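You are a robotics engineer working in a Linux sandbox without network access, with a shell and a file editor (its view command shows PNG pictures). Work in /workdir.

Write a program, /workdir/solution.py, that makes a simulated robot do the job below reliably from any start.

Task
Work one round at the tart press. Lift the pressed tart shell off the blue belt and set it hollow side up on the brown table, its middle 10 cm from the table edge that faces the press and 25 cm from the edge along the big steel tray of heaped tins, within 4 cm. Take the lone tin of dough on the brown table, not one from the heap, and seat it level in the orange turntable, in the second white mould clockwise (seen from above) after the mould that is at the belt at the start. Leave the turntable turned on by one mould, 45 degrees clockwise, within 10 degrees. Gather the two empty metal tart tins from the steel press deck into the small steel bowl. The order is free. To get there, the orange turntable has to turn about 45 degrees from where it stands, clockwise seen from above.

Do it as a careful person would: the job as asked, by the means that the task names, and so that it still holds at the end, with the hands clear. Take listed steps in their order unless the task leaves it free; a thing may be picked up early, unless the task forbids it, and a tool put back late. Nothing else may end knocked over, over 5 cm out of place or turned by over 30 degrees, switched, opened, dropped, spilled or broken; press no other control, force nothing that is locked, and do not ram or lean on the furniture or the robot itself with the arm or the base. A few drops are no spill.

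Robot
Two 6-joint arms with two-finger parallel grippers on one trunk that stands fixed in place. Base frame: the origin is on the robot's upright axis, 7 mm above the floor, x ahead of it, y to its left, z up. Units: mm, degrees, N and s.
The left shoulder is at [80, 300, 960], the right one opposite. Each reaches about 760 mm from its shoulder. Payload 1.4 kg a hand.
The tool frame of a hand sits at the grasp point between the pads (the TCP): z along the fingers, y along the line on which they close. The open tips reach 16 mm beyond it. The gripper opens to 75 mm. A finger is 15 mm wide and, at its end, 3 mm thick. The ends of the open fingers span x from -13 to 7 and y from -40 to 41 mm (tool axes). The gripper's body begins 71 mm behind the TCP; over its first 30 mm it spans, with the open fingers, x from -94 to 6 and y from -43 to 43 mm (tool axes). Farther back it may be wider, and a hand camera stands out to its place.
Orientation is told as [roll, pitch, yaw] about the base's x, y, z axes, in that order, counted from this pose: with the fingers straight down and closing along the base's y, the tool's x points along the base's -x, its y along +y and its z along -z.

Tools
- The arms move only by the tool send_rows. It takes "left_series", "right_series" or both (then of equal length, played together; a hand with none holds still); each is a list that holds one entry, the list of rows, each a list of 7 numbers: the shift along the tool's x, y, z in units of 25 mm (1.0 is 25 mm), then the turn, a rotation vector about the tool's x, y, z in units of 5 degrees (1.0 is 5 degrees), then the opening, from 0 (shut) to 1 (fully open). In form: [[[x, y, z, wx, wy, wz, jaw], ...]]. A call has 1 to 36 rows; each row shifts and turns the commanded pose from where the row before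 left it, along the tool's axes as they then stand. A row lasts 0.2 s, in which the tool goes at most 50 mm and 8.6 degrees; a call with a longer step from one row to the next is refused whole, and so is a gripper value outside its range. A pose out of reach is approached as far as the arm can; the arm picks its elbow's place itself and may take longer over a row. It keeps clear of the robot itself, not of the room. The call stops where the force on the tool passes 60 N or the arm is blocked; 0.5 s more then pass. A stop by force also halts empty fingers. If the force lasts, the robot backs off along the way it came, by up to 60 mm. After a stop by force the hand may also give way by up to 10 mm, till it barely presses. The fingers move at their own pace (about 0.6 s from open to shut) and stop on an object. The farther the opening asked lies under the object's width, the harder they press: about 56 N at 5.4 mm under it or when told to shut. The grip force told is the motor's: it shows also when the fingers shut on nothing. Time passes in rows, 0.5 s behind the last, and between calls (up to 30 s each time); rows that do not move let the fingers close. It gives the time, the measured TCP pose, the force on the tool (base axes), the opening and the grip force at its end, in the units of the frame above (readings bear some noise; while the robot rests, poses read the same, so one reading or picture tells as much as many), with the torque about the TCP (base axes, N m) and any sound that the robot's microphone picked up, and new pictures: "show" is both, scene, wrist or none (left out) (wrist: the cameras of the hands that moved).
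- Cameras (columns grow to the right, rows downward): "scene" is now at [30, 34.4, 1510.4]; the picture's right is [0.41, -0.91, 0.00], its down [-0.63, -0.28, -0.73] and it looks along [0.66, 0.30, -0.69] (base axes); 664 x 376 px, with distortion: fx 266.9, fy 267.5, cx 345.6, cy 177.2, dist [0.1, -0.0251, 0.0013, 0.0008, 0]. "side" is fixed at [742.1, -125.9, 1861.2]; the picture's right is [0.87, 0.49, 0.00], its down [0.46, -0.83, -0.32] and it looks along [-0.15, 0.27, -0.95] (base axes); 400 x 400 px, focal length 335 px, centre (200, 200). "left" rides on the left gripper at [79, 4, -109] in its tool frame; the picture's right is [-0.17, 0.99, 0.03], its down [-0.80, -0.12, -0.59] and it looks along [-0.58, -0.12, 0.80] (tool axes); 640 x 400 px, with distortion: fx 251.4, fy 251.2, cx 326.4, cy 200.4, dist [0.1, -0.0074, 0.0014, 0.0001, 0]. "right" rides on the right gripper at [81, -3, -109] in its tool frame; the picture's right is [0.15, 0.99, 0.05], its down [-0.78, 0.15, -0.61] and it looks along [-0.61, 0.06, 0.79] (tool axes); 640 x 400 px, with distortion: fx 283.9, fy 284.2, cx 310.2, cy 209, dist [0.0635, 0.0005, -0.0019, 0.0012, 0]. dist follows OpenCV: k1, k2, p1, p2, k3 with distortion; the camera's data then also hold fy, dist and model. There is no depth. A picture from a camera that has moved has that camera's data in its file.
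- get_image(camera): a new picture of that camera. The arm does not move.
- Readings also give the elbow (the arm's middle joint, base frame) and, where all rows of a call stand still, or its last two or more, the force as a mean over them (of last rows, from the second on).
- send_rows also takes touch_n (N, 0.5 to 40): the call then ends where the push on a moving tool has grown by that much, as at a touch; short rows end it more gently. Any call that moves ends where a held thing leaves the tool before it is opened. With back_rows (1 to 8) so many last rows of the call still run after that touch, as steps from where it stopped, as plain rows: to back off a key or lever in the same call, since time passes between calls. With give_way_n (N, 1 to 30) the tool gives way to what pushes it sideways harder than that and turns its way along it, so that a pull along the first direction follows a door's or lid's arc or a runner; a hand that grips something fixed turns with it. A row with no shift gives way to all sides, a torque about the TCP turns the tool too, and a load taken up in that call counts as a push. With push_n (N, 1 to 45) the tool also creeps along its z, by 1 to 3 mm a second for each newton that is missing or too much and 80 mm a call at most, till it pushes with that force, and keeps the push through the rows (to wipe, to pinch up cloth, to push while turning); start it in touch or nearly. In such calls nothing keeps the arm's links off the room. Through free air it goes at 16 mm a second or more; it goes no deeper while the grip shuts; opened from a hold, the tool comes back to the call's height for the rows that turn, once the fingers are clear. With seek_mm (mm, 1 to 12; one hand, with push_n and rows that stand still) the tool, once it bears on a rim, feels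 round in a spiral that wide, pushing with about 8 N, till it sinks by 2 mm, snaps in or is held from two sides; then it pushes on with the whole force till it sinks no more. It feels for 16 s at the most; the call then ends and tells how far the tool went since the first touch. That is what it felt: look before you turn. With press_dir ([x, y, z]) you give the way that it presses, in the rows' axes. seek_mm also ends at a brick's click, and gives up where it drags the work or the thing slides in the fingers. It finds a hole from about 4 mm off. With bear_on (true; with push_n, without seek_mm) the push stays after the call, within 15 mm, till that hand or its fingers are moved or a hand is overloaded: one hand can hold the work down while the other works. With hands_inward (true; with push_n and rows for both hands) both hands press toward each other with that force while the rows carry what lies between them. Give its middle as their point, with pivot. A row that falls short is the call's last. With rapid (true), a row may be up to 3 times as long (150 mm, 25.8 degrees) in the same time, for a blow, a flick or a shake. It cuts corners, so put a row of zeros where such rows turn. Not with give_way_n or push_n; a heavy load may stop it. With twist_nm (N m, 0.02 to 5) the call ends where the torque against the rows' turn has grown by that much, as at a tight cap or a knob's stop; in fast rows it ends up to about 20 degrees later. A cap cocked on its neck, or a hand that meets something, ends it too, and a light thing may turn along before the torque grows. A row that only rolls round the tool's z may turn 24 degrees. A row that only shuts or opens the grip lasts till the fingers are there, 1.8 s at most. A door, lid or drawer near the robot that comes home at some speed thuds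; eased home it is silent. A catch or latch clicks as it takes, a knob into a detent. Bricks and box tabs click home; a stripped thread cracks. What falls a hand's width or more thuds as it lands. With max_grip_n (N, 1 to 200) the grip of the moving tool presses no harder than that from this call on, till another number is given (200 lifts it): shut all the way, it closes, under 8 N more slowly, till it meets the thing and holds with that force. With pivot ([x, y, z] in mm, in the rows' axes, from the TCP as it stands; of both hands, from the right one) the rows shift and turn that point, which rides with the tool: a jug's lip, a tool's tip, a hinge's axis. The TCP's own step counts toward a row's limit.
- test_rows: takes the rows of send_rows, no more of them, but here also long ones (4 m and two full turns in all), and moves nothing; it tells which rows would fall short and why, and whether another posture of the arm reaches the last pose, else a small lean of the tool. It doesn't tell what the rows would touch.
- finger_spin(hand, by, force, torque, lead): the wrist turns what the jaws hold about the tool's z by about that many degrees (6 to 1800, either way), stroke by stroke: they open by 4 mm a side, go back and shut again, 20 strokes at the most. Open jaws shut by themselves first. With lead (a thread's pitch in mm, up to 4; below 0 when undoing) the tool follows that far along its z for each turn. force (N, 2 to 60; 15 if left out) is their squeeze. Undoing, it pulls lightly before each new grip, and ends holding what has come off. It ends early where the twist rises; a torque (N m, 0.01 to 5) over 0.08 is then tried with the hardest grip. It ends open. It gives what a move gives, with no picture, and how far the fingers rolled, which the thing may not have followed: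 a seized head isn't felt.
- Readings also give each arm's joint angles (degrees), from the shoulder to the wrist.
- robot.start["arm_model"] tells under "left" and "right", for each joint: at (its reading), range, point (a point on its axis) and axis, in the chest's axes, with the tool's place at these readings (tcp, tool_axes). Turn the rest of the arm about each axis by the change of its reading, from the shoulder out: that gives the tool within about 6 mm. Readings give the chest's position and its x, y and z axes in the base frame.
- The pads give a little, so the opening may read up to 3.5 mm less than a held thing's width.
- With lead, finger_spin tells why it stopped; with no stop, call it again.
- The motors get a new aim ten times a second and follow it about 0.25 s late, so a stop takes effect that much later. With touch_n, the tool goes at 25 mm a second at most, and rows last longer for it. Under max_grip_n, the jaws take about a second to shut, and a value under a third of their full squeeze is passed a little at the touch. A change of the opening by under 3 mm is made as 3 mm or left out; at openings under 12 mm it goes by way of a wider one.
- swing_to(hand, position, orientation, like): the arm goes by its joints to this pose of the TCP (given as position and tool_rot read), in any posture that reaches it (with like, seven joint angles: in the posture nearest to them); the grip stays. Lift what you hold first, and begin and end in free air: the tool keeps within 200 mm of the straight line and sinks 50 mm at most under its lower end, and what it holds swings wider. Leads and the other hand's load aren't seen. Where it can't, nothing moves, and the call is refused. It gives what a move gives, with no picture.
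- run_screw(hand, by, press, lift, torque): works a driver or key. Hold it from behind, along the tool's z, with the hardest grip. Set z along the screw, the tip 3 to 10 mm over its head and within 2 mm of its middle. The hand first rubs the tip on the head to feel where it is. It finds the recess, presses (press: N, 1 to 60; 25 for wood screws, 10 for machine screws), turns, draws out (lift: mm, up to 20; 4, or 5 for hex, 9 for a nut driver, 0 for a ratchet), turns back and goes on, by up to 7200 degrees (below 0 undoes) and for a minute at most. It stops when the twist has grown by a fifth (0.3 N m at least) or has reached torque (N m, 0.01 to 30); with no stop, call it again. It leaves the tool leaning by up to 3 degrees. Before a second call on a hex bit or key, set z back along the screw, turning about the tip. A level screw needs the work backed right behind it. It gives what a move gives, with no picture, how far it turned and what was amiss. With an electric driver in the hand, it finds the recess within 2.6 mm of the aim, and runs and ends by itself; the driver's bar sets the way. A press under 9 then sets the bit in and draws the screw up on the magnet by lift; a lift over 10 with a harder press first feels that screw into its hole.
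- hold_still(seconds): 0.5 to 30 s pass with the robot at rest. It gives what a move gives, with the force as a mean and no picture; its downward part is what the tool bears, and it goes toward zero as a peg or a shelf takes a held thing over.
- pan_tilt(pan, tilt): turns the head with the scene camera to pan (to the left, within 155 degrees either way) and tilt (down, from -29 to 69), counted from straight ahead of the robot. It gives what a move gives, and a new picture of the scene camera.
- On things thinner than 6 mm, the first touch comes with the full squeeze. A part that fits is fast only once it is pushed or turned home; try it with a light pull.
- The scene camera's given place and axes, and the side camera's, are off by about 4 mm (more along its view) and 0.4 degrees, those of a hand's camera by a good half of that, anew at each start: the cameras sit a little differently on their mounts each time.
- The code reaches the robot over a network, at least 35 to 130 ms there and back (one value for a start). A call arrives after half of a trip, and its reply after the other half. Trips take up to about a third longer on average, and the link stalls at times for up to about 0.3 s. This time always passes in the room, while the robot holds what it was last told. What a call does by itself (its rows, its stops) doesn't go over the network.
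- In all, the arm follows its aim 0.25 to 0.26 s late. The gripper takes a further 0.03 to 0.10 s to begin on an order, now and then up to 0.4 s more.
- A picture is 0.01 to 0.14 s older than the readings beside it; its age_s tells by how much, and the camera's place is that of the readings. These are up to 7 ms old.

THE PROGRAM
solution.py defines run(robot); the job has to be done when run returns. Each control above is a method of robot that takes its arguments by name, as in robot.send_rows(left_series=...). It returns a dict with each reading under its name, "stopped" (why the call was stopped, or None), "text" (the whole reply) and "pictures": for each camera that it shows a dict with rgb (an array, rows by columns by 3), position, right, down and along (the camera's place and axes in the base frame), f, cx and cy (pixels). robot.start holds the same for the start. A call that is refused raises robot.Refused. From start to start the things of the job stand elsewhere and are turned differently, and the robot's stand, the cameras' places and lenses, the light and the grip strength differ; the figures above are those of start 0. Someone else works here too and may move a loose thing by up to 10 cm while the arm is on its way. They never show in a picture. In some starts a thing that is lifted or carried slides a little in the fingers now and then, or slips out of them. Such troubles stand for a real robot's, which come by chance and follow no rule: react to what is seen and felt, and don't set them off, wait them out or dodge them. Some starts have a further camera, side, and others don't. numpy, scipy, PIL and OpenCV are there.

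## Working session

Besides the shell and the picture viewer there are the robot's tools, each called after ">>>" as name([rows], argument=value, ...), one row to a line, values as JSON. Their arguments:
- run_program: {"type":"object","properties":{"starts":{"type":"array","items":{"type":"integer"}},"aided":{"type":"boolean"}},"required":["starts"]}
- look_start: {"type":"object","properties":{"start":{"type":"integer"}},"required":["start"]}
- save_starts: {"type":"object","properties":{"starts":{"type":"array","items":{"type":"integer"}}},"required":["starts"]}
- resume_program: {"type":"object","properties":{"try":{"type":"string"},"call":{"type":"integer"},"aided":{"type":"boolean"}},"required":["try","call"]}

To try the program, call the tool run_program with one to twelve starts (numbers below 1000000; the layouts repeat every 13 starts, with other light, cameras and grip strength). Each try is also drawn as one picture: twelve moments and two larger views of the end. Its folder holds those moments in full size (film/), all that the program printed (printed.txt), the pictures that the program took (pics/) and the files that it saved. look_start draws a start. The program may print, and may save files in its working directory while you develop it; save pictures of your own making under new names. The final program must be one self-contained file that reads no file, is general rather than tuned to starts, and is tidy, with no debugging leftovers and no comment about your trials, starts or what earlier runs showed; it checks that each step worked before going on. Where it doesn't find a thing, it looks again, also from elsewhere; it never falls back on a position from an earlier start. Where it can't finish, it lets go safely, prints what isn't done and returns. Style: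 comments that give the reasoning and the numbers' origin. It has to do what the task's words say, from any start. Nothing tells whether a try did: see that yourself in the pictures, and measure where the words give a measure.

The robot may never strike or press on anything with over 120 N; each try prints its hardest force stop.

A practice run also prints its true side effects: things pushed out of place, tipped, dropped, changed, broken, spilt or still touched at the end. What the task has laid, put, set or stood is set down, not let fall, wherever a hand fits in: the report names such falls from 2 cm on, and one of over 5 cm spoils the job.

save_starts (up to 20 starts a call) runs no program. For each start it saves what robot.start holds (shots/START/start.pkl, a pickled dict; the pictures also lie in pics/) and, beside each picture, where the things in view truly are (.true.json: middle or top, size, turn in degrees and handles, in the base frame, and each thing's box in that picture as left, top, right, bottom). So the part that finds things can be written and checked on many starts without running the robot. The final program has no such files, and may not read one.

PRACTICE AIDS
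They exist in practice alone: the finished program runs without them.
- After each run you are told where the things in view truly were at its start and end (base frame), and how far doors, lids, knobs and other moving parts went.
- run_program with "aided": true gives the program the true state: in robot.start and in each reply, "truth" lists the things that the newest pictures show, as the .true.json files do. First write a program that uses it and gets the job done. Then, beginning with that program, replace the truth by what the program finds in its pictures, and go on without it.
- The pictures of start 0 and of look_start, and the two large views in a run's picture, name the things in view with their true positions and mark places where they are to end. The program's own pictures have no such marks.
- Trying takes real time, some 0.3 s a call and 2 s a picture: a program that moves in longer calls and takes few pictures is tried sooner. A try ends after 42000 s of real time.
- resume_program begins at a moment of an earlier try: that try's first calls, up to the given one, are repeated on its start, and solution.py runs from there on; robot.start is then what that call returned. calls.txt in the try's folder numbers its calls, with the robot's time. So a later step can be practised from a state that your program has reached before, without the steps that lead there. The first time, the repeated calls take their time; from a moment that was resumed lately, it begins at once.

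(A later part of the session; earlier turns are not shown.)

```bash
cd /workdir && cat src/p5_hand.py
```

```text
# ---------------------------------------------------------------- handling things

@dataclass(frozen=True)
class Grip:
    """A way to take a dish."""
    point: tuple      # where in the tool frame the rim's plane is gripped
    before: float     # how far before the dish's middle that is
    rolls: tuple
    pitch: float      # the best one; far things force a flatter one
    slope: float      # of the last 26 mm of the approach
    wall: float       # the slope of a pinched wall, which comes to lie flat between the pads
    opening: float
    force: float
    widths: tuple     # the readings between which the dish is held
    let_go: float     # the opening that frees it


# Tins and shell are nearly as wide as the jaws, so the empty ones are pinched by the near wall.
# That is 3 to 4 mm thick and slopes outward; with jaws over 20 mm the lower finger would
# meet the ground first. The shell gets less than the 7 N that dent food. The tin of dough is
# taken across its rim, so that no finger touches the dough; it centres itself on a flat approach.
GRIPS = {
    TIN: [Grip((-1, 0, 8), 31.5, (90, -90), 52, 52, 42, 17, 15, (1.5, 8), 14)],
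    SHELL: [Grip((-1, 0, 7), 32.0, (90, -90), 49, 49, 49, 19, 4, (2, 9), 16)],
    DOUGH: [Grip((-2, 0, 9), 0.0, (0,), 65, 35, 0, OPEN, 10, (60, 73), OPEN),
            Grip((-1, 0, 8), 31.5, (90, -90), 46, 46, 42, 19, 4, (1.5, 12), 17)],
}


def cheapest(tools, costs, complaint):
    if not np.isfinite(costs.min()):
        raise Trouble(complaint)
    return tools[costs.argmin()]


class Hand:
    """Finds, takes and sets down the things of a room with one arm."""

    def __init__(self, arm, room, look_over):
        self.arm, self.room, self.look_over = arm, room, look_over
        self.load = None      # the name of the thing in the fingers
        self.origin = None    # the spot it was taken from
        self.grip = None      # the way it was taken
        self.hold = None      # its rim's pose in the tool frame

    # Getting about

    def outline(self, opening):
        points = self.arm.outline(opening)
        return np.r_[points, out_of(self.hold, self.origin.kind.outline)] if self.load else points

    def clearance(self, tools, margin, opening=None):
        if opening is None:
            opening = max(self.arm.width, self.arm.opening)
        return self.room.headroom(out_of(tools, self.outline(opening)), margin).min(-1)

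    def travel(self, goal):
        """Go up, across and down; no higher than needed, so that nothing can fall far."""
        arm, start = self.arm, self.arm.tool
        for rise in range(0, 200, 10):
            height = max(start[2, 3], goal[2, 3]) + rise
            up, over = (shifted(end, (height - end[2, 3]) * Z) for end in (start, goal))
            way = np.r_[straight(start, up, 4), straight(up, over, 24), straight(over, goal, 4)]
            postures = np.clip(arm.calibration.joints(way), Chain.LOW, Chain.HIGH)
            # The margins cover the centimetre by which the moving arm trails or cuts corners.
            if self.clearance(arm.calibration.tool(postures[3:28]), margin=12).min() > 17:
                return arm.follow(postures, 150.0 if self.load else 200.0)
        raise Trouble("there is no clear way for the hand")

    # Looking

    def look(self, reach=14.0):
        """A hand picture; each known rim that it shows well improves the calibration."""
        arm, picture = self.arm, self.arm.look()
        if self.load:
            self.check_hold(picture)
            picture.hide(out_of(arm.tool @ self.hold, 1.1 * self.origin.kind.outline))
        for spot in [*self.room.pins, *self.room.things.values()]:
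            sight = picture.eye - spot.centre
            if (np.isfinite(spot.doubt) and length(sight) < 250 + 5 * spot.kind.radius and unit(sight)[2] > 0.4
                    and picture.shows(spot.centre + spot.kind.outline).mean() > 0.85):
                for seen in picture.find(spot.kind, spot.centre, reach)[:1]:
                    arm.calibration.add(arm.joints, picture.eye, seen.centre, spot)
        if arm.calibration.sightings:
            arm.calibration.fit()
        picture.place = arm.tool @ arm.mount
        return picture

    def view(self, point, distance, rolls=range(-90, 91, 45), pitches=range(30, 81, 10), reach=14.0):
        """Look at a point from that distance, as steeply as the arm allows."""
        swing, pitch, roll, aside = choices((-25, 0, 25), pitches, rolls, (-0.4, 0, 0.4))
        axes = aim(self.arm.azimuth(point) + swing, pitch, roll)
        # This line of sight passes midway between the fingertips and the picture's upper edge.
        rays = np.einsum("nij,nj->ni", axes, unit(aside[:, None] * Y + Z - 0.27 * X))
        tools = pose(point - distance * rays - axes @ self.arm.mount[:3, 3], axes)
        if not self.load:
            self.arm.opening = OPEN
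        costs = (angle_between(rays, -Z) / 8 + np.abs(swing) / 25 + 3 * np.abs(aside) + self.arm.strain(tools) / 3
                 + np.abs(roll - self.arm.joints[5]) / (20 if self.load else 200)
                 + 8 * self.room.screened(point - distance * rays, point)
                 + np.where(self.clearance(tools, margin=15) > 22, 0, np.inf))
        self.travel(cheapest(tools, costs, "the hand cannot get a view"))
        return self.look(reach)

    def spot(self, name, picture, near, reach):
        """Enter a thing in the map if the picture shows it, and not as one of the other things."""
        kind = self.room.things[name].kind
        others = [spot for other, spot in self.room.things.items() if other != name and np.isfinite(spot.doubt)]
        for one in self.room.search(picture, kind, near, reach):
            if all(length(picture.at_height(one.centre, spot.centre[2]) - spot.centre) > spot.kind.radius
                   for spot in others):
                self.room.note(name, kind, one.centre, doubt=6.0)
                return one
        return None

    def find(self, name):
        """Look for a thing: where it was last, then around there, then all over with the head."""
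        last = self.room.things[name].centre
        with suppress(Trouble):
            picture = self.view(last, 240)
            seen = self.spot(name, picture, last, 15) or self.spot(name, picture, last, 130)
            if seen:
                return seen
        if self.spot(name, self.look_over(), out_of(self.room.frame, WORK_MIDDLE), 400):
            last = self.room.things[name].centre
        for point in [last, *(last + circle(110, 4))]:
            with suppress(Trouble):
                seen = self.spot(name, self.view(point, 320), point, 150)
                if seen:
                    return seen
        raise Lost(f"the {name} is nowhere to be seen")

    def confirm(self, name, picture):
        """Where a thing is by a close picture; it may have been moved meanwhile."""
        last = self.room.things[name]
        before = last.centre
        seen = self.spot(name, picture, before, 15)
        # Once it has been missed and then found at the same place again, it is just hard to see from here.
        if not seen and not last.missed:
            last.missed = True
            raise Trouble(f"the {name} does not show where it was")
        # A rim seen at under 12 degrees is hardly more than a line.
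        return seen.centre if seen and unit(picture.eye - before)[2] > 0.2 else before

    def check_hold(self, picture=None):
        """Feel that the load is still there, and see how it sits now."""
        kind, arm = self.origin.kind, self.arm
        thinnest, thickest = self.grip.widths
        if not thinnest < arm.width < thickest:
            raise Trouble(f"the {self.part_with()} is not between the fingers")
        if picture:
            rim = arm.tool @ self.hold
            for seen in picture.find(kind, rim[:3, 3], 18, normal=rim[:3, 2], lean=10.0)[:1]:
                picture.weigh(kind, seen, rim[:3, 3], doubt=4.0)
                self.hold = np.linalg.inv(arm.tool) @ seen.frame

    def part_with(self):
        """The load has left the fingers, and is to be sought below them."""
        name, self.load = self.load, None
        self.room.note(name, self.origin.kind, (self.arm.tool @ self.hold)[:3, 3], doubt=np.inf)
        return name

    # Taking

    def choose_grip(self, spot):
        for grip in GRIPS[spot.kind]:
            tools, costs = self.rate_grip(spot, grip)
            if np.isfinite(costs.min()):
                return grip, tools[costs.argmin()]
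        raise Trouble(f"the hand cannot get at the {spot.kind.name}")

    def rate_grip(self, spot, grip):
        """Poses for a grip from all sides, and their costs."""
        swing, pitch, roll = choices(range(-90, 91, 10), np.arange(grip.pitch + 8, 18, -2), grip.rolls)
        axes = aim(self.arm.azimuth(spot.centre) + swing, pitch, roll)
        tools = pose(spot.centre - grip.before * unit(level(axes[..., 2])) - axes @ grip.point, axes)
        points = self.outline(grip.opening)
        # The finger ends may brush the ground; parts farther back are to keep off everything.
        grace = np.clip(12 - 0.3 * (TIP[2] - points[:, 2]), 0, None)
        room_left = (self.room.headroom(out_of(tools, points), 6, ignore=spot) + grace).min(-1)
        costs = (np.abs(swing) / 20 + np.abs(pitch - grip.pitch) / 5 + (roll < 0) / 2 + self.arm.strain(tools)
                 + 8 * self.room.screened((tools @ self.arm.mount)[:, :3, 3], spot.centre)
                 + np.where(room_left > 3, np.maximum(12 - room_left, 0) / 2, np.inf))
        return tools, costs

    def take(self, name):
        arm, spot = self.arm, self.room.things[name]
        grip, tool = self.choose_grip(spot)
        hold = np.linalg.inv(tool) @ pose(spot.centre)
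        if grip.wall:
            axes = aim(0, grip.wall, np.copysign(90, hold[1, 3])).T
            hold = pose(grip.point + grip.before * axes[:, 0], axes)
        offset = shifted(tool, -spot.centre)
        back = -26 * (tool[:3, 2] if grip.wall else aim(bearing(tool[:3, 2]), grip.slope)[:, 2])

        arm.opening = grip.opening
        self.travel(shifted(tool, back + 35 * Z))
        tool = shifted(offset, self.confirm(name, self.look()))
        arm.slide(shifted(tool, back))
        arm.settle(shifted(tool, back))
        tool = shifted(offset, self.confirm(name, self.look()))
        arm.land(tool, back)
        arm.set_jaws(0, grip.force)

        self.load, self.origin, self.grip, self.hold = name, self.room.things.pop(name), grip, hold
        self.check_hold()
        self.lift_off(tool)
        self.look()

    def lift_off(self, tool):
        """Raise the load; its rim may lie under the turntable's edge or a bar, so draw it clear first."""
        shifts = np.concatenate([np.zeros((1, 3)), *(circle(way, 12) for way in (10, 20, 30))])
        rims = self.origin.centre + shifts[:, None] + circle(self.origin.kind.radius, 20)
        shift = shifts[(self.room.headroom(rims, margin=7) < -5).sum(1).argmin()]
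        if shift.any():
            self.arm.slide(shifted(tool, shift + 9 * Z), 40.0)
        self.arm.slide(shifted(tool, shift + 28 * Z))

    # Setting down

    def choose_release(self, target, leeway=0.0, tilts=(0,)):
        """The pose that brings the load lowest over a target, within a leeway of it.

        A tilt lowers the load's far side, and stands the fingers more upright.
        """
        arm, hold = self.arm, self.hold
        upright = facing(hold[:3, 2]).T
        upright = turn(Z, -bearing(upright[:, 2])) @ upright
        shifts = np.unique(np.r_[np.zeros((1, 3)), circle(leeway / 2, 6), circle(leeway, 12)], axis=0)
        swing, tilt, which = choices(range(-45, 46, 15), tilts, range(len(shifts)))
        shifts = shifts[which.astype(int)] @ turn(Z, arm.azimuth(target)).T
        axes = turn(Z, arm.azimuth(target) + swing) @ turn(Y, tilt) @ upright
        tools = pose(target + shifts - axes @ hold[:3, 3], axes)
        rise = 2 - self.clearance(tools, margin=6, opening=self.grip.let_go)
        tools = shifted(tools, rise[:, None] * Z)
        costs = rise / 2 + np.abs(tilt) / 10 + np.abs(swing) / 20 + length(shifts) / 10 + arm.strain(tools)
        return cheapest(tools, costs, f"the place for the {self.load} is out of reach")

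    def above(self, release):
        """A pose over a release, clear of the rims around it, and nearer so that the arm need not stretch."""
        way = Z - 0.25 * unit(level(release[:3, 2]))
        return shifted(release, (18 - self.clearance(release, margin=25)) * way)

    def set_down(self, release):
        arm = self.arm
        arm.slide(self.above(release))
        arm.settle(self.above(release), tolerance=2.5, tries=2)
        arm.land(release, Z)
        self.check_hold()
        self.part_with()
        arm.set_jaws(self.grip.let_go)
        self.withdraw()

    def withdraw(self):
        """Draw the fingers back along themselves, from under any rim, then lift them clear."""
        tool = self.arm.tool
        tool = shifted(tool, 10 * Z - 20 * tool[:3, 2])
        self.arm.slide(tool, 40.0)
        self.arm.slide(shifted(tool, np.clip(25 - self.clearance(tool, margin=40), 10, 90) * Z), 90.0)

    def recover(self):
        """After trouble, get the hand free, with its load if it still holds that."""
        with suppress(Trouble):
            if self.load:
                self.check_hold()
        with suppress(Trouble):
            if not self.load and self.arm.opening == 0 and self.arm.width > 1:    # on something unknown
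                self.arm.set_jaws(self.grip.let_go if self.grip else OPEN)
            self.withdraw()
        self.arm.anchor()

    def put_back(self):
        """Set a load that cannot be delivered down where it came from."""
        for _ in range(3):
            if not self.load:
                return
            try:
                release = self.choose_release(self.origin.centre, leeway=30, tilts=range(-20, 11, 5))
                self.travel(self.above(release))
                self.set_down(release)
            except Trouble:
                self.recover()

    def fingertips_at(self, point, pitch):
        axes = aim(self.arm.azimuth(point), pitch)
        return pose(point - axes @ TIP, axes)
```

```bash
cd /workdir && cat src/p6_round.py; cat src/dev.py
```

```text
# ---------------------------------------------------------------- the round

WORK_MIDDLE = (330, -170, 0)    # of turntable, belt and the near part of the table, in the press's frame
TINS = ("first empty tin", "second empty tin")


def tuck(arm, azimuth):
    """Fold the arm, with the hand well over anything on a bench, and turn it to an azimuth."""
    folded = arm.chain.inverse(pose(arm.chain.base + 250 * X + 70 * Z, aim(0, 80)))
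    raised = arm.calibration.joints(shifted(arm.tool, max(arm.chain.base[2] + 40 - arm.tool[2, 3], 0) * Z))
    arm.follow([raised, np.r_[raised[0], folded[1:]], np.r_[azimuth, folded[1:]]], 240.0)


def overview(arm, pan, unfold):
    """A head picture; the arm would hide the work, so it waits at the robot's side meanwhile.

    Where the press stands right behind the shoulder, the arm also has to unfold away from it.
    """
    azimuth = arm.joints[0]
    tuck(arm, 140.0)
    arm.anchor()
    if unfold:
        arm.follow([(140, 55, 25, 90, 0, 0)], 200.0)
    reply = arm.robot.pan_tilt(pan=float(pan), tilt=48.0)
    tuck(arm, azimuth)
    return Picture(reply["pictures"]["scene"])


def survey(robot, arm):
    """Map the work place and the things in it; also gives the way to get that head picture again."""
    for pan, unfold in product(robot.start["head pan, tilt"][0] + np.array([0, 15, -15, 45, -45]), (False, True)):
        look_over = partial(overview, arm, pan, unfold)
        with suppress(Trouble):
            picture = look_over()
            room = Room(picture)
            break
    else:
        raise Trouble("press, belt and table are not to be seen")

    for names, kind, place, middle in ((TINS, TIN, DECK, (180, -140, 0)),
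                                       (["tart shell"], SHELL, BELT, (370, 15, 0)),
                                       (["tin of dough"], DOUGH, TABLE, (500, -260, 0)),
                                       (["bowl"], BOWL, TABLE, (500, -260, 0))):
        middle = out_of(room.frame, middle)
        seen = [one for one in room.search(picture, kind, middle, 260) if room.within(place, one.centre)
                and room.within(BELT, one.centre) == (place is BELT)]
        for name in names:
            if seen:
                room.note(name, kind, seen.pop(0).centre, doubt=3.0)
            else:    # the hand's camera will search the open part of that surface
                room.note(name, kind, middle, doubt=np.inf)
    return room, look_over


class Round:
    """The steps of the job, each with the check that tells whether it is done."""

    def __init__(self, arm, room, look_over):
        self.arm, self.room, self.hand = arm, room, Hand(arm, room, look_over)
        self.pushed = False    # whether the turntable may have moved since it was last seen

    def calibrate(self):
        """Look at the ejector pins from the kinds of posture that the work needs."""
        front = self.room.axis + 110 * unit(level(self.arm.chain.base - self.room.axis)) + MOULD_FLOOR * Z
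        for roll, pitch in ((0, 75), (85, 70), (85, 45), (0, 50), (-85, 50), (-60, 70)):
            # The hand may be 40 mm off at first; the pins are 103 mm apart.
            self.hand.view(front, 230, [roll], [pitch], reach=45.0 if len(self.arm.calibration.sightings) < 6 else 25.0)
        if len(self.arm.calibration.sightings) < 6:
            raise Trouble("the hand's camera does not make out the moulds")

    # The tin of dough

    def dough_is_seated(self):
        tin = self.hand.find("tin of dough")
        # The recess leaves the tin 2 mm of play; one that sits on the recess's wall is farther off.
        return length(level(tin.centre - self.room.moulds[0])) < 5 and angle_between(tin.normal, Z) < 9

    def seat_dough(self):
        hand, mould = self.hand, self.room.moulds[0]
        if not hand.load:
            off = level(self.room.things["tin of dough"].centre - mould)
            if length(off) < 22:    # its foot is in the recess already
                return self.nudge_dough(off)
            hand.take("tin of dough")
        hand.travel(hand.above(hand.choose_release(mould, tilts=range(-8, 9, 4))))
        hand.look()
        hand.set_down(hand.choose_release(mould, tilts=range(-8, 9, 4)))

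    def nudge_dough(self, off):
        """Push the rim that lies on the mould's top inward, till the tin sinks into its seat."""
        hand, arm = self.hand, self.arm
        outside, inside = (hand.fingertips_at(self.room.moulds[0] + way * unit(off) + 3 * Z, 80)
                           for way in (DOUGH.radius + length(off) + 20, DOUGH.radius + 3))
        arm.opening = 0
        hand.travel(shifted(outside, 25 * Z))
        arm.slide(outside, 40.0)
        arm.settle(outside)
        arm.slide(inside, 25.0)
        hand.withdraw()

    # The turntable

    def table_is_turned(self):
        """The moulds look alike, so the tin tells roughly how far it has gone, and the pins exactly."""
        room = self.room
        if self.pushed:
            tin = self.hand.find("tin of dough")
            room.set_turn(wrap(room.first_bearing - bearing(tin.centre - room.axis)), doubt=np.inf)
            picture = self.arm.look()
            ahead = [wrap(bearing(pin.centre - room.axis) - bearing(seen.centre - room.axis))
                     for pin in room.pins for seen in picture.find(PIN, pin.centre, 25)[:1]]
            room.set_turn(room.turned + np.median(ahead or 0), doubt=3.0)
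            self.pushed = False
        return abs(room.turned - 45) < 4

    def turn_table(self):
        """Push a mould on by its side, with the shut fingers in the notch beside it."""
        room, hand, arm = self.room, self.hand, self.arm
        missing = 45 - room.turned
        # At 165 mm from the axis the fingers have 4.5 degrees of play in the notch.
        play = 4.5 * np.sign(missing)
        stroke = np.clip(missing, -50, 50) + play
        toward_arm = bearing(arm.chain.base - room.axis) + stroke / 2
        notch = toward_arm + wrap(room.first_bearing - room.turned + 22.5 - toward_arm, 45)

        def at(gone, height=PLATE_TOP + 13):
            return hand.fingertips_at(room.axis + turn(Z, notch - gone) @ (165 * X) + height * Z, 60)

        arm.opening = 0
        hand.travel(at(0, MOULD_TOP + 22))
        arm.settle(at(0, MOULD_TOP + 22))
        arm.slide(at(0), 40.0)
        arm.settle(at(0), tolerance=2.5, tries=2)

        self.pushed = True
        room.set_turn(45.0, doubt=np.inf)
        room.note("tin of dough", DOUGH, room.moulds[0], doubt=np.inf)
        # The soft arm trails by centimetres, so each step is led by the lag of the one before.
        for gone in [*np.linspace(0, stroke, int(abs(stroke) / 8) + 2)[1:], stroke, stroke]:
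            lag = arm.command - arm.joints
            if length(arm.force) > 40:
                raise Trouble("the turntable does not give way")
            arm.follow([arm.calibration.joints(at(gone)) + lag], 40.0)
        arm.slide(at(stroke - play), 40.0)
        arm.slide(at(stroke - play, MOULD_TOP + 30))

    # The shell

    def shell_is_placed(self):
        shell = self.hand.find("tart shell")
        return length(shell.centre - self.room.shell_goal) < 28 and angle_between(shell.normal, Z) < 12

    def place_shell(self):
        hand = self.hand
        if not hand.load:
            hand.take("tart shell")
        release = partial(hand.choose_release, self.room.shell_goal, leeway=20, tilts=range(-20, 7, 2))
        hand.travel(hand.above(release()))
        hand.look()
        hand.set_down(release())

    # The empty tins

    def tin_is_gathered(self, name):
        room, hand = self.room, self.hand
        if name not in room.things:
            return True
        last = room.things[name]
        if np.isfinite(last.doubt) or length(level(last.centre - room.things["bowl"].centre)) > BOWL.radius:
            hand.find(name)
            return False
        # It left the fingers over the bowl, but may have jumped out.
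        bowl = hand.find("bowl").centre
        picture = self.arm.look()
        if hand.spot(name, picture, bowl, 160):
            return False
        del room.things[name]
        room.tins_in_bowl += 1
        return True

    def gather_tin(self, name):
        hand = self.hand
        if not hand.load:
            if not np.isfinite(self.room.things["bowl"].doubt):
                hand.find("bowl")
            hand.take(name)
        else:
            hand.find("bowl")
        release = partial(hand.choose_release, leeway=10, tilts=range(-18, 31, 3))
        hand.travel(hand.above(release(self.room.things["bowl"].centre)))
        hand.set_down(release(hand.confirm("bowl", hand.look())))

    # All of it

    def accomplish(self, is_done, act):
        """Act until a look shows the step done."""
        for tries_left in range(7, -1, -1):
            try:
                if not self.hand.load and is_done():
                    return True
                if tries_left:
                    act()
            except Trouble as trouble:
                print(f"Trouble: {trouble}.")
                self.hand.recover()
                if isinstance(trouble, Lost):
                    break
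        self.hand.put_back()
        return False

    def work(self):
        """Do the steps, and give those that are not done."""
        # The tin of dough goes first: it stands where the shell is to go, and it marks its mould.
        steps = {
            "seat the tin of dough in its mould": (self.dough_is_seated, self.seat_dough),
            "turn the turntable on by one mould": (self.table_is_turned, self.turn_table),
            "set the tart shell on the table": (self.shell_is_placed, self.place_shell),
            **{f"put the {name} into the bowl": (partial(self.tin_is_gathered, name), partial(self.gather_tin, name))
               for name in TINS},
        }
        self.calibrate()
        for step in steps.values():
            self.accomplish(*step)
        # A second pass looks whether all still holds, and mends what does not.
        return [task for task, step in steps.items() if not self.accomplish(*step)]


def run(robot):
    arm = Arm(robot, "left")    # the press stands on that side
    try:
        undone = Round(arm, *survey(robot, arm)).work()
    except Trouble as trouble:
        undone = [f"the whole round, since {trouble}"]
    with suppress(Trouble):
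        tuck(arm, arm.joints[0])
    print("Not done: " + "; ".join(undone) + "." if undone else "The round is done.")

# ======================= DEV HARNESS (not part of the final program)
import pickle as _pickle, traceback as _tb, builtins as _b
np.set_printoptions(precision=1, suppress=True, linewidth=200)
_LOG=[]; _TXT=[]
def D(*a):
    _TXT.append(f"[{len(_LOG)-1}] "+" ".join(f"{x:.2f}" if isinstance(x,(float,np.floating)) else str(x) for x in a))
class _Proxy:
    def __init__(s,r): s._r=r; s.start=r.start; s.Refused=r.Refused; _LOG.append(dict(r.start,tag='start'))
    def __getattr__(s,n):
        f=getattr(s._r,n)
        def g(**k):
            tag='/'.join(fr.name for fr in _tb.extract_stack()[:-1] if fr.name not in('run','_run','<module>','_run_code','_run_module_as_main','send','follow','<lambda>','w'))
            try: r=f(**k)
            except Exception as e: D('REFUSED',n,e); _LOG.append(dict(tag='refused')); raise
            _LOG.append(dict(r,tag=tag[-40:],call=n,args=k))
            extra=[l for l in r.get('text','').split('\n') if l and not l.startswith(('left_','right_','chest','head','time','left joints','right joints'))]
            if extra and n!='get_image': D('   TEXT',tag[-40:],extra)
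            return r
        return g
_run=run
def run(robot):
    try: _run(_Proxy(robot))
    finally:
        for r in _LOG:
            if 'pictures' in r: r['pictures']={c:dict(p,rgb=None,png=cv2.imencode('.png',np.asarray(p['rgb'])[:,:,::-1])[1]) for c,p in r['pictures'].items()}
        _pickle.dump(_LOG,open('log.pkl','wb')); open('dbg.txt','w').write('\n'.join(_TXT)+'\n')
def print(*a): D('PRINT',*a); _b.print(*a)
_H={}
_TN={'empty tin':'browned tart tin','tin of dough':'tin of dough','bowl':'small steel bowl','tart shell':'tart shell'}
def _tru(kind,near):
    for r in _LOG[::-1]:
        if r.get('pictures'): break
    c=[t for t in r.get('truth',[]) if t['name']==_TN.get(kind.name)]
    if not c: return ''
    t=min(c,key=lambda t:length(np.array(t['centre'])-near)); return f"true-est {np.array(t['centre'])+(kind.height/2-.6)*Z-near} tilt {t.get('tilt')}"
def _hook(cls,name,after):
    o=getattr(cls,name)
    def w(s,*a,**k):
        n=len(_LOG); _H['n']=len(s.arm.calibration.sightings) if name=='look' else _H.get('n'); r=o(s,*a,**k); after(s,r,len(_LOG)-n,*a,**k); return r
    setattr(cls,name,w)
def _rp(s,p): return into(s.room.frame,p)
def _desc(s,t): q=s.arm.calibration.joints(t); return f"at {_rp(s,t[:3,3])} pitch {90-angle_between(t[:3,2],-Z):.0f} swing {wrap(bearing(t[:3,2])-s.arm.azimuth(t[:3,3])):.0f} roll {q[5]:.0f} elbow {q[2]:.0f}"
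def _look(s,r,n,*a,**k):
    c=s.arm.calibration; sp=list(c.landmarks)
    D(' look',' '.join(f"{sp[k].kind.name.split()[-1]}{(c.tool(q)@v)[:3]-sp[k].centre}".replace(' ','_').replace('__','_').replace('[_','[') for q,v,k,w in c.sightings[_H['n']:]))
    if s.load: D('  hold',s.hold[:3,3],100*s.hold[:3,2],'w',s.arm.width,_tru(s.origin.kind,(s.arm.tool@s.hold)[:3,3]))
_hook(Hand,'look',_look)
_hook(Hand,'spot',lambda s,r,n,name,pic,near,reach:D(' spot',name,reach,*((_rp(s,r.centre),'s',r.score,'lean',round(angle_between(r.normal,Z)),'el',round(90-angle_between(pic.eye-r.centre,Z)),_tru(s.room.things[name].kind,r.centre)) if r else ('NONE',_tru(s.room.things[name].kind,near)))))
_hook(Hand,'choose_grip',lambda s,r,n,sp:D('grip',sp.kind.name,_desc(s,r[1])))
_hook(Hand,'choose_release',lambda s,r,n,t,**k:D('release',_desc(s,r),'rim',(r@s.hold)[:3,3]-t,'tilt',round(angle_between((r@s.hold)[:3,2],Z))))
_hook(Arm,'settle',lambda s,r,n,t,*a,**k:D('  settle',n,out_of(s.tool,TIP)-out_of(t,TIP),'F',np.array(s.reply['left_wrist_force'])))
_hook(Arm,'land',lambda s,r,n,t,*a,**k:D('  land',n,out_of(s.tool,TIP)-out_of(t,TIP),'F',s.force))
_hook(Arm,'set_jaws',lambda s,r,n,*a,**k:D('  jaws',a,s.width,s.reply['left_grasp_force']))
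_hook(Round,'table_is_turned',lambda s,r,n:D('turned',s.room.turned))
_hook(Round,'calibrate',lambda s,r,n:D('cal',s.arm.calibration.errors[[0,1,2,3,4,5,12,13,14,15]],'mount',s.arm.mount[:3,3]-s.arm.given_mount[:3,3],'axis',s.room.axis,{k:(_rp(s,v.centre)[:2].round().tolist(),v.doubt) for k,v in s.room.things.items()}))
```

```bash
cd /workdir; cat ed.py sm.py moves.py smoke.py mon.py; ls runs; cat e6.py
```

```text
import glob
def sub(n,a,b):
    f=glob.glob(f'/workdir/src/p{n}_*.py')[0] if isinstance(n,int) else n
    s=open(f).read(); assert s.count(a)==1,(f,a,s.count(a)); open(f,'w').write(s.replace(a,b))
"""compact summary of a dev run"""
import sys,re
pat=sys.argv[1]
for rn in sys.argv[2:]:
    print('==',rn)
    for l in open(f'{rn}/dbg.txt'):
        if re.search(pat,l): print(re.sub(r' +',' ',l.rstrip()).replace('[ ','[')[:170])
"""when did a named thing move (aided logs)"""
import pickle,sys,numpy as np
np.set_printoptions(precision=1,suppress=True)
name=sys.argv[1]
for rn in sys.argv[2:]:
    L=pickle.load(open(f'{rn}/log.pkl','rb')); last=None
    for i,r in enumerate(L):
        c=[t for t in r.get('truth',[]) if t['name']==name]
        if not c: continue
        p=np.array(c[0]['centre'])
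        if last is not None and np.linalg.norm(p-last)>1.5: print(rn[-7:],i,r['tag'][-30:],p-last,c[0].get('tilt'),r.get('left_wrist_force'))
        last=p
"""dry run against a fake robot: kinematics ideal, pictures from a log (only to catch crashes)"""
import replay,sys
exec(open('solution.py').read())
rr=replay.R(sys.argv[1])
try: _run(_Proxy(rr))
except replay.End: pass
_b.print('reached',rr.i,'of',len(rr.L))
if len(sys.argv)>2: _b.print('\n'.join(l[:200] for l in _TXT if int(l[1:l.index(']')])>=int(sys.argv[2])))
import pickle,sys,cv2,numpy as np
def load(run):
    L=pickle.load(open(f'{run}/log.pkl','rb'))
    for r in L:
        for p in r.get('pictures',{}).values():
            if p.get('png') is not None: p['rgb']=np.ascontiguousarray(cv2.imdecode(p['png'],1)[:,:,::-1])
    return L
def grid(ims,cols,scale=1):
    h=max(i.shape[0] for i in ims);w=max(i.shape[1] for i in ims)
    ims=[cv2.copyMakeBorder(i,0,h-i.shape[0],0,w-i.shape[1],0) for i in ims]
    while len(ims)%cols: ims.append(ims[0]*0)
    g=np.vstack([np.hstack(ims[i:i+cols]) for i in range(0,len(ims),cols)])
    return cv2.resize(g,None,fx=scale,fy=scale,interpolation=cv2.INTER_AREA if scale<1 else cv2.INTER_CUBIC)
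if __name__=='__main__':
    L=load(sys.argv[1]); cols=int(sys.argv[2]); sc=float(sys.argv[3]); ims=[]
    items=sys.argv[4:] or [f'{i}:{c}' for i,r in enumerate(L) if i for c in r.get('pictures',{})]
    for it in items:
        i,c=(it+':').split(':')[:2]; r=L[int(i)]; c=c or list(r['pictures'])[0]
        c={'l':'left','r':'right','s':'scene','d':'side'}.get(c,c)
        im=r['pictures'][c]['rgb'][:,:,::-1].copy(); cv2.putText(im,f"{i} {r['tag']}",(5,20),0,0.7,(0,255,0),2); ims.append(im)
    cv2.imwrite('tmp/a.png',grid(ims,cols,sc))
002_start0
003_start0
003_start1
003_start2
003_start5
003_start7
003_start8
004_start0
005_start0
006_start0
006_start3
007_start0
007_start5
008_start0
008_start2
008_start8
009_start0
009_start1
009_start3
009_start5
009_start7
009_start8
010_start0
010_start1
010_start5
010_start7
010_start8
011_start5
011_start8
GRIPS[DOUGH]=GRIPS[DOUGH][1:]
```

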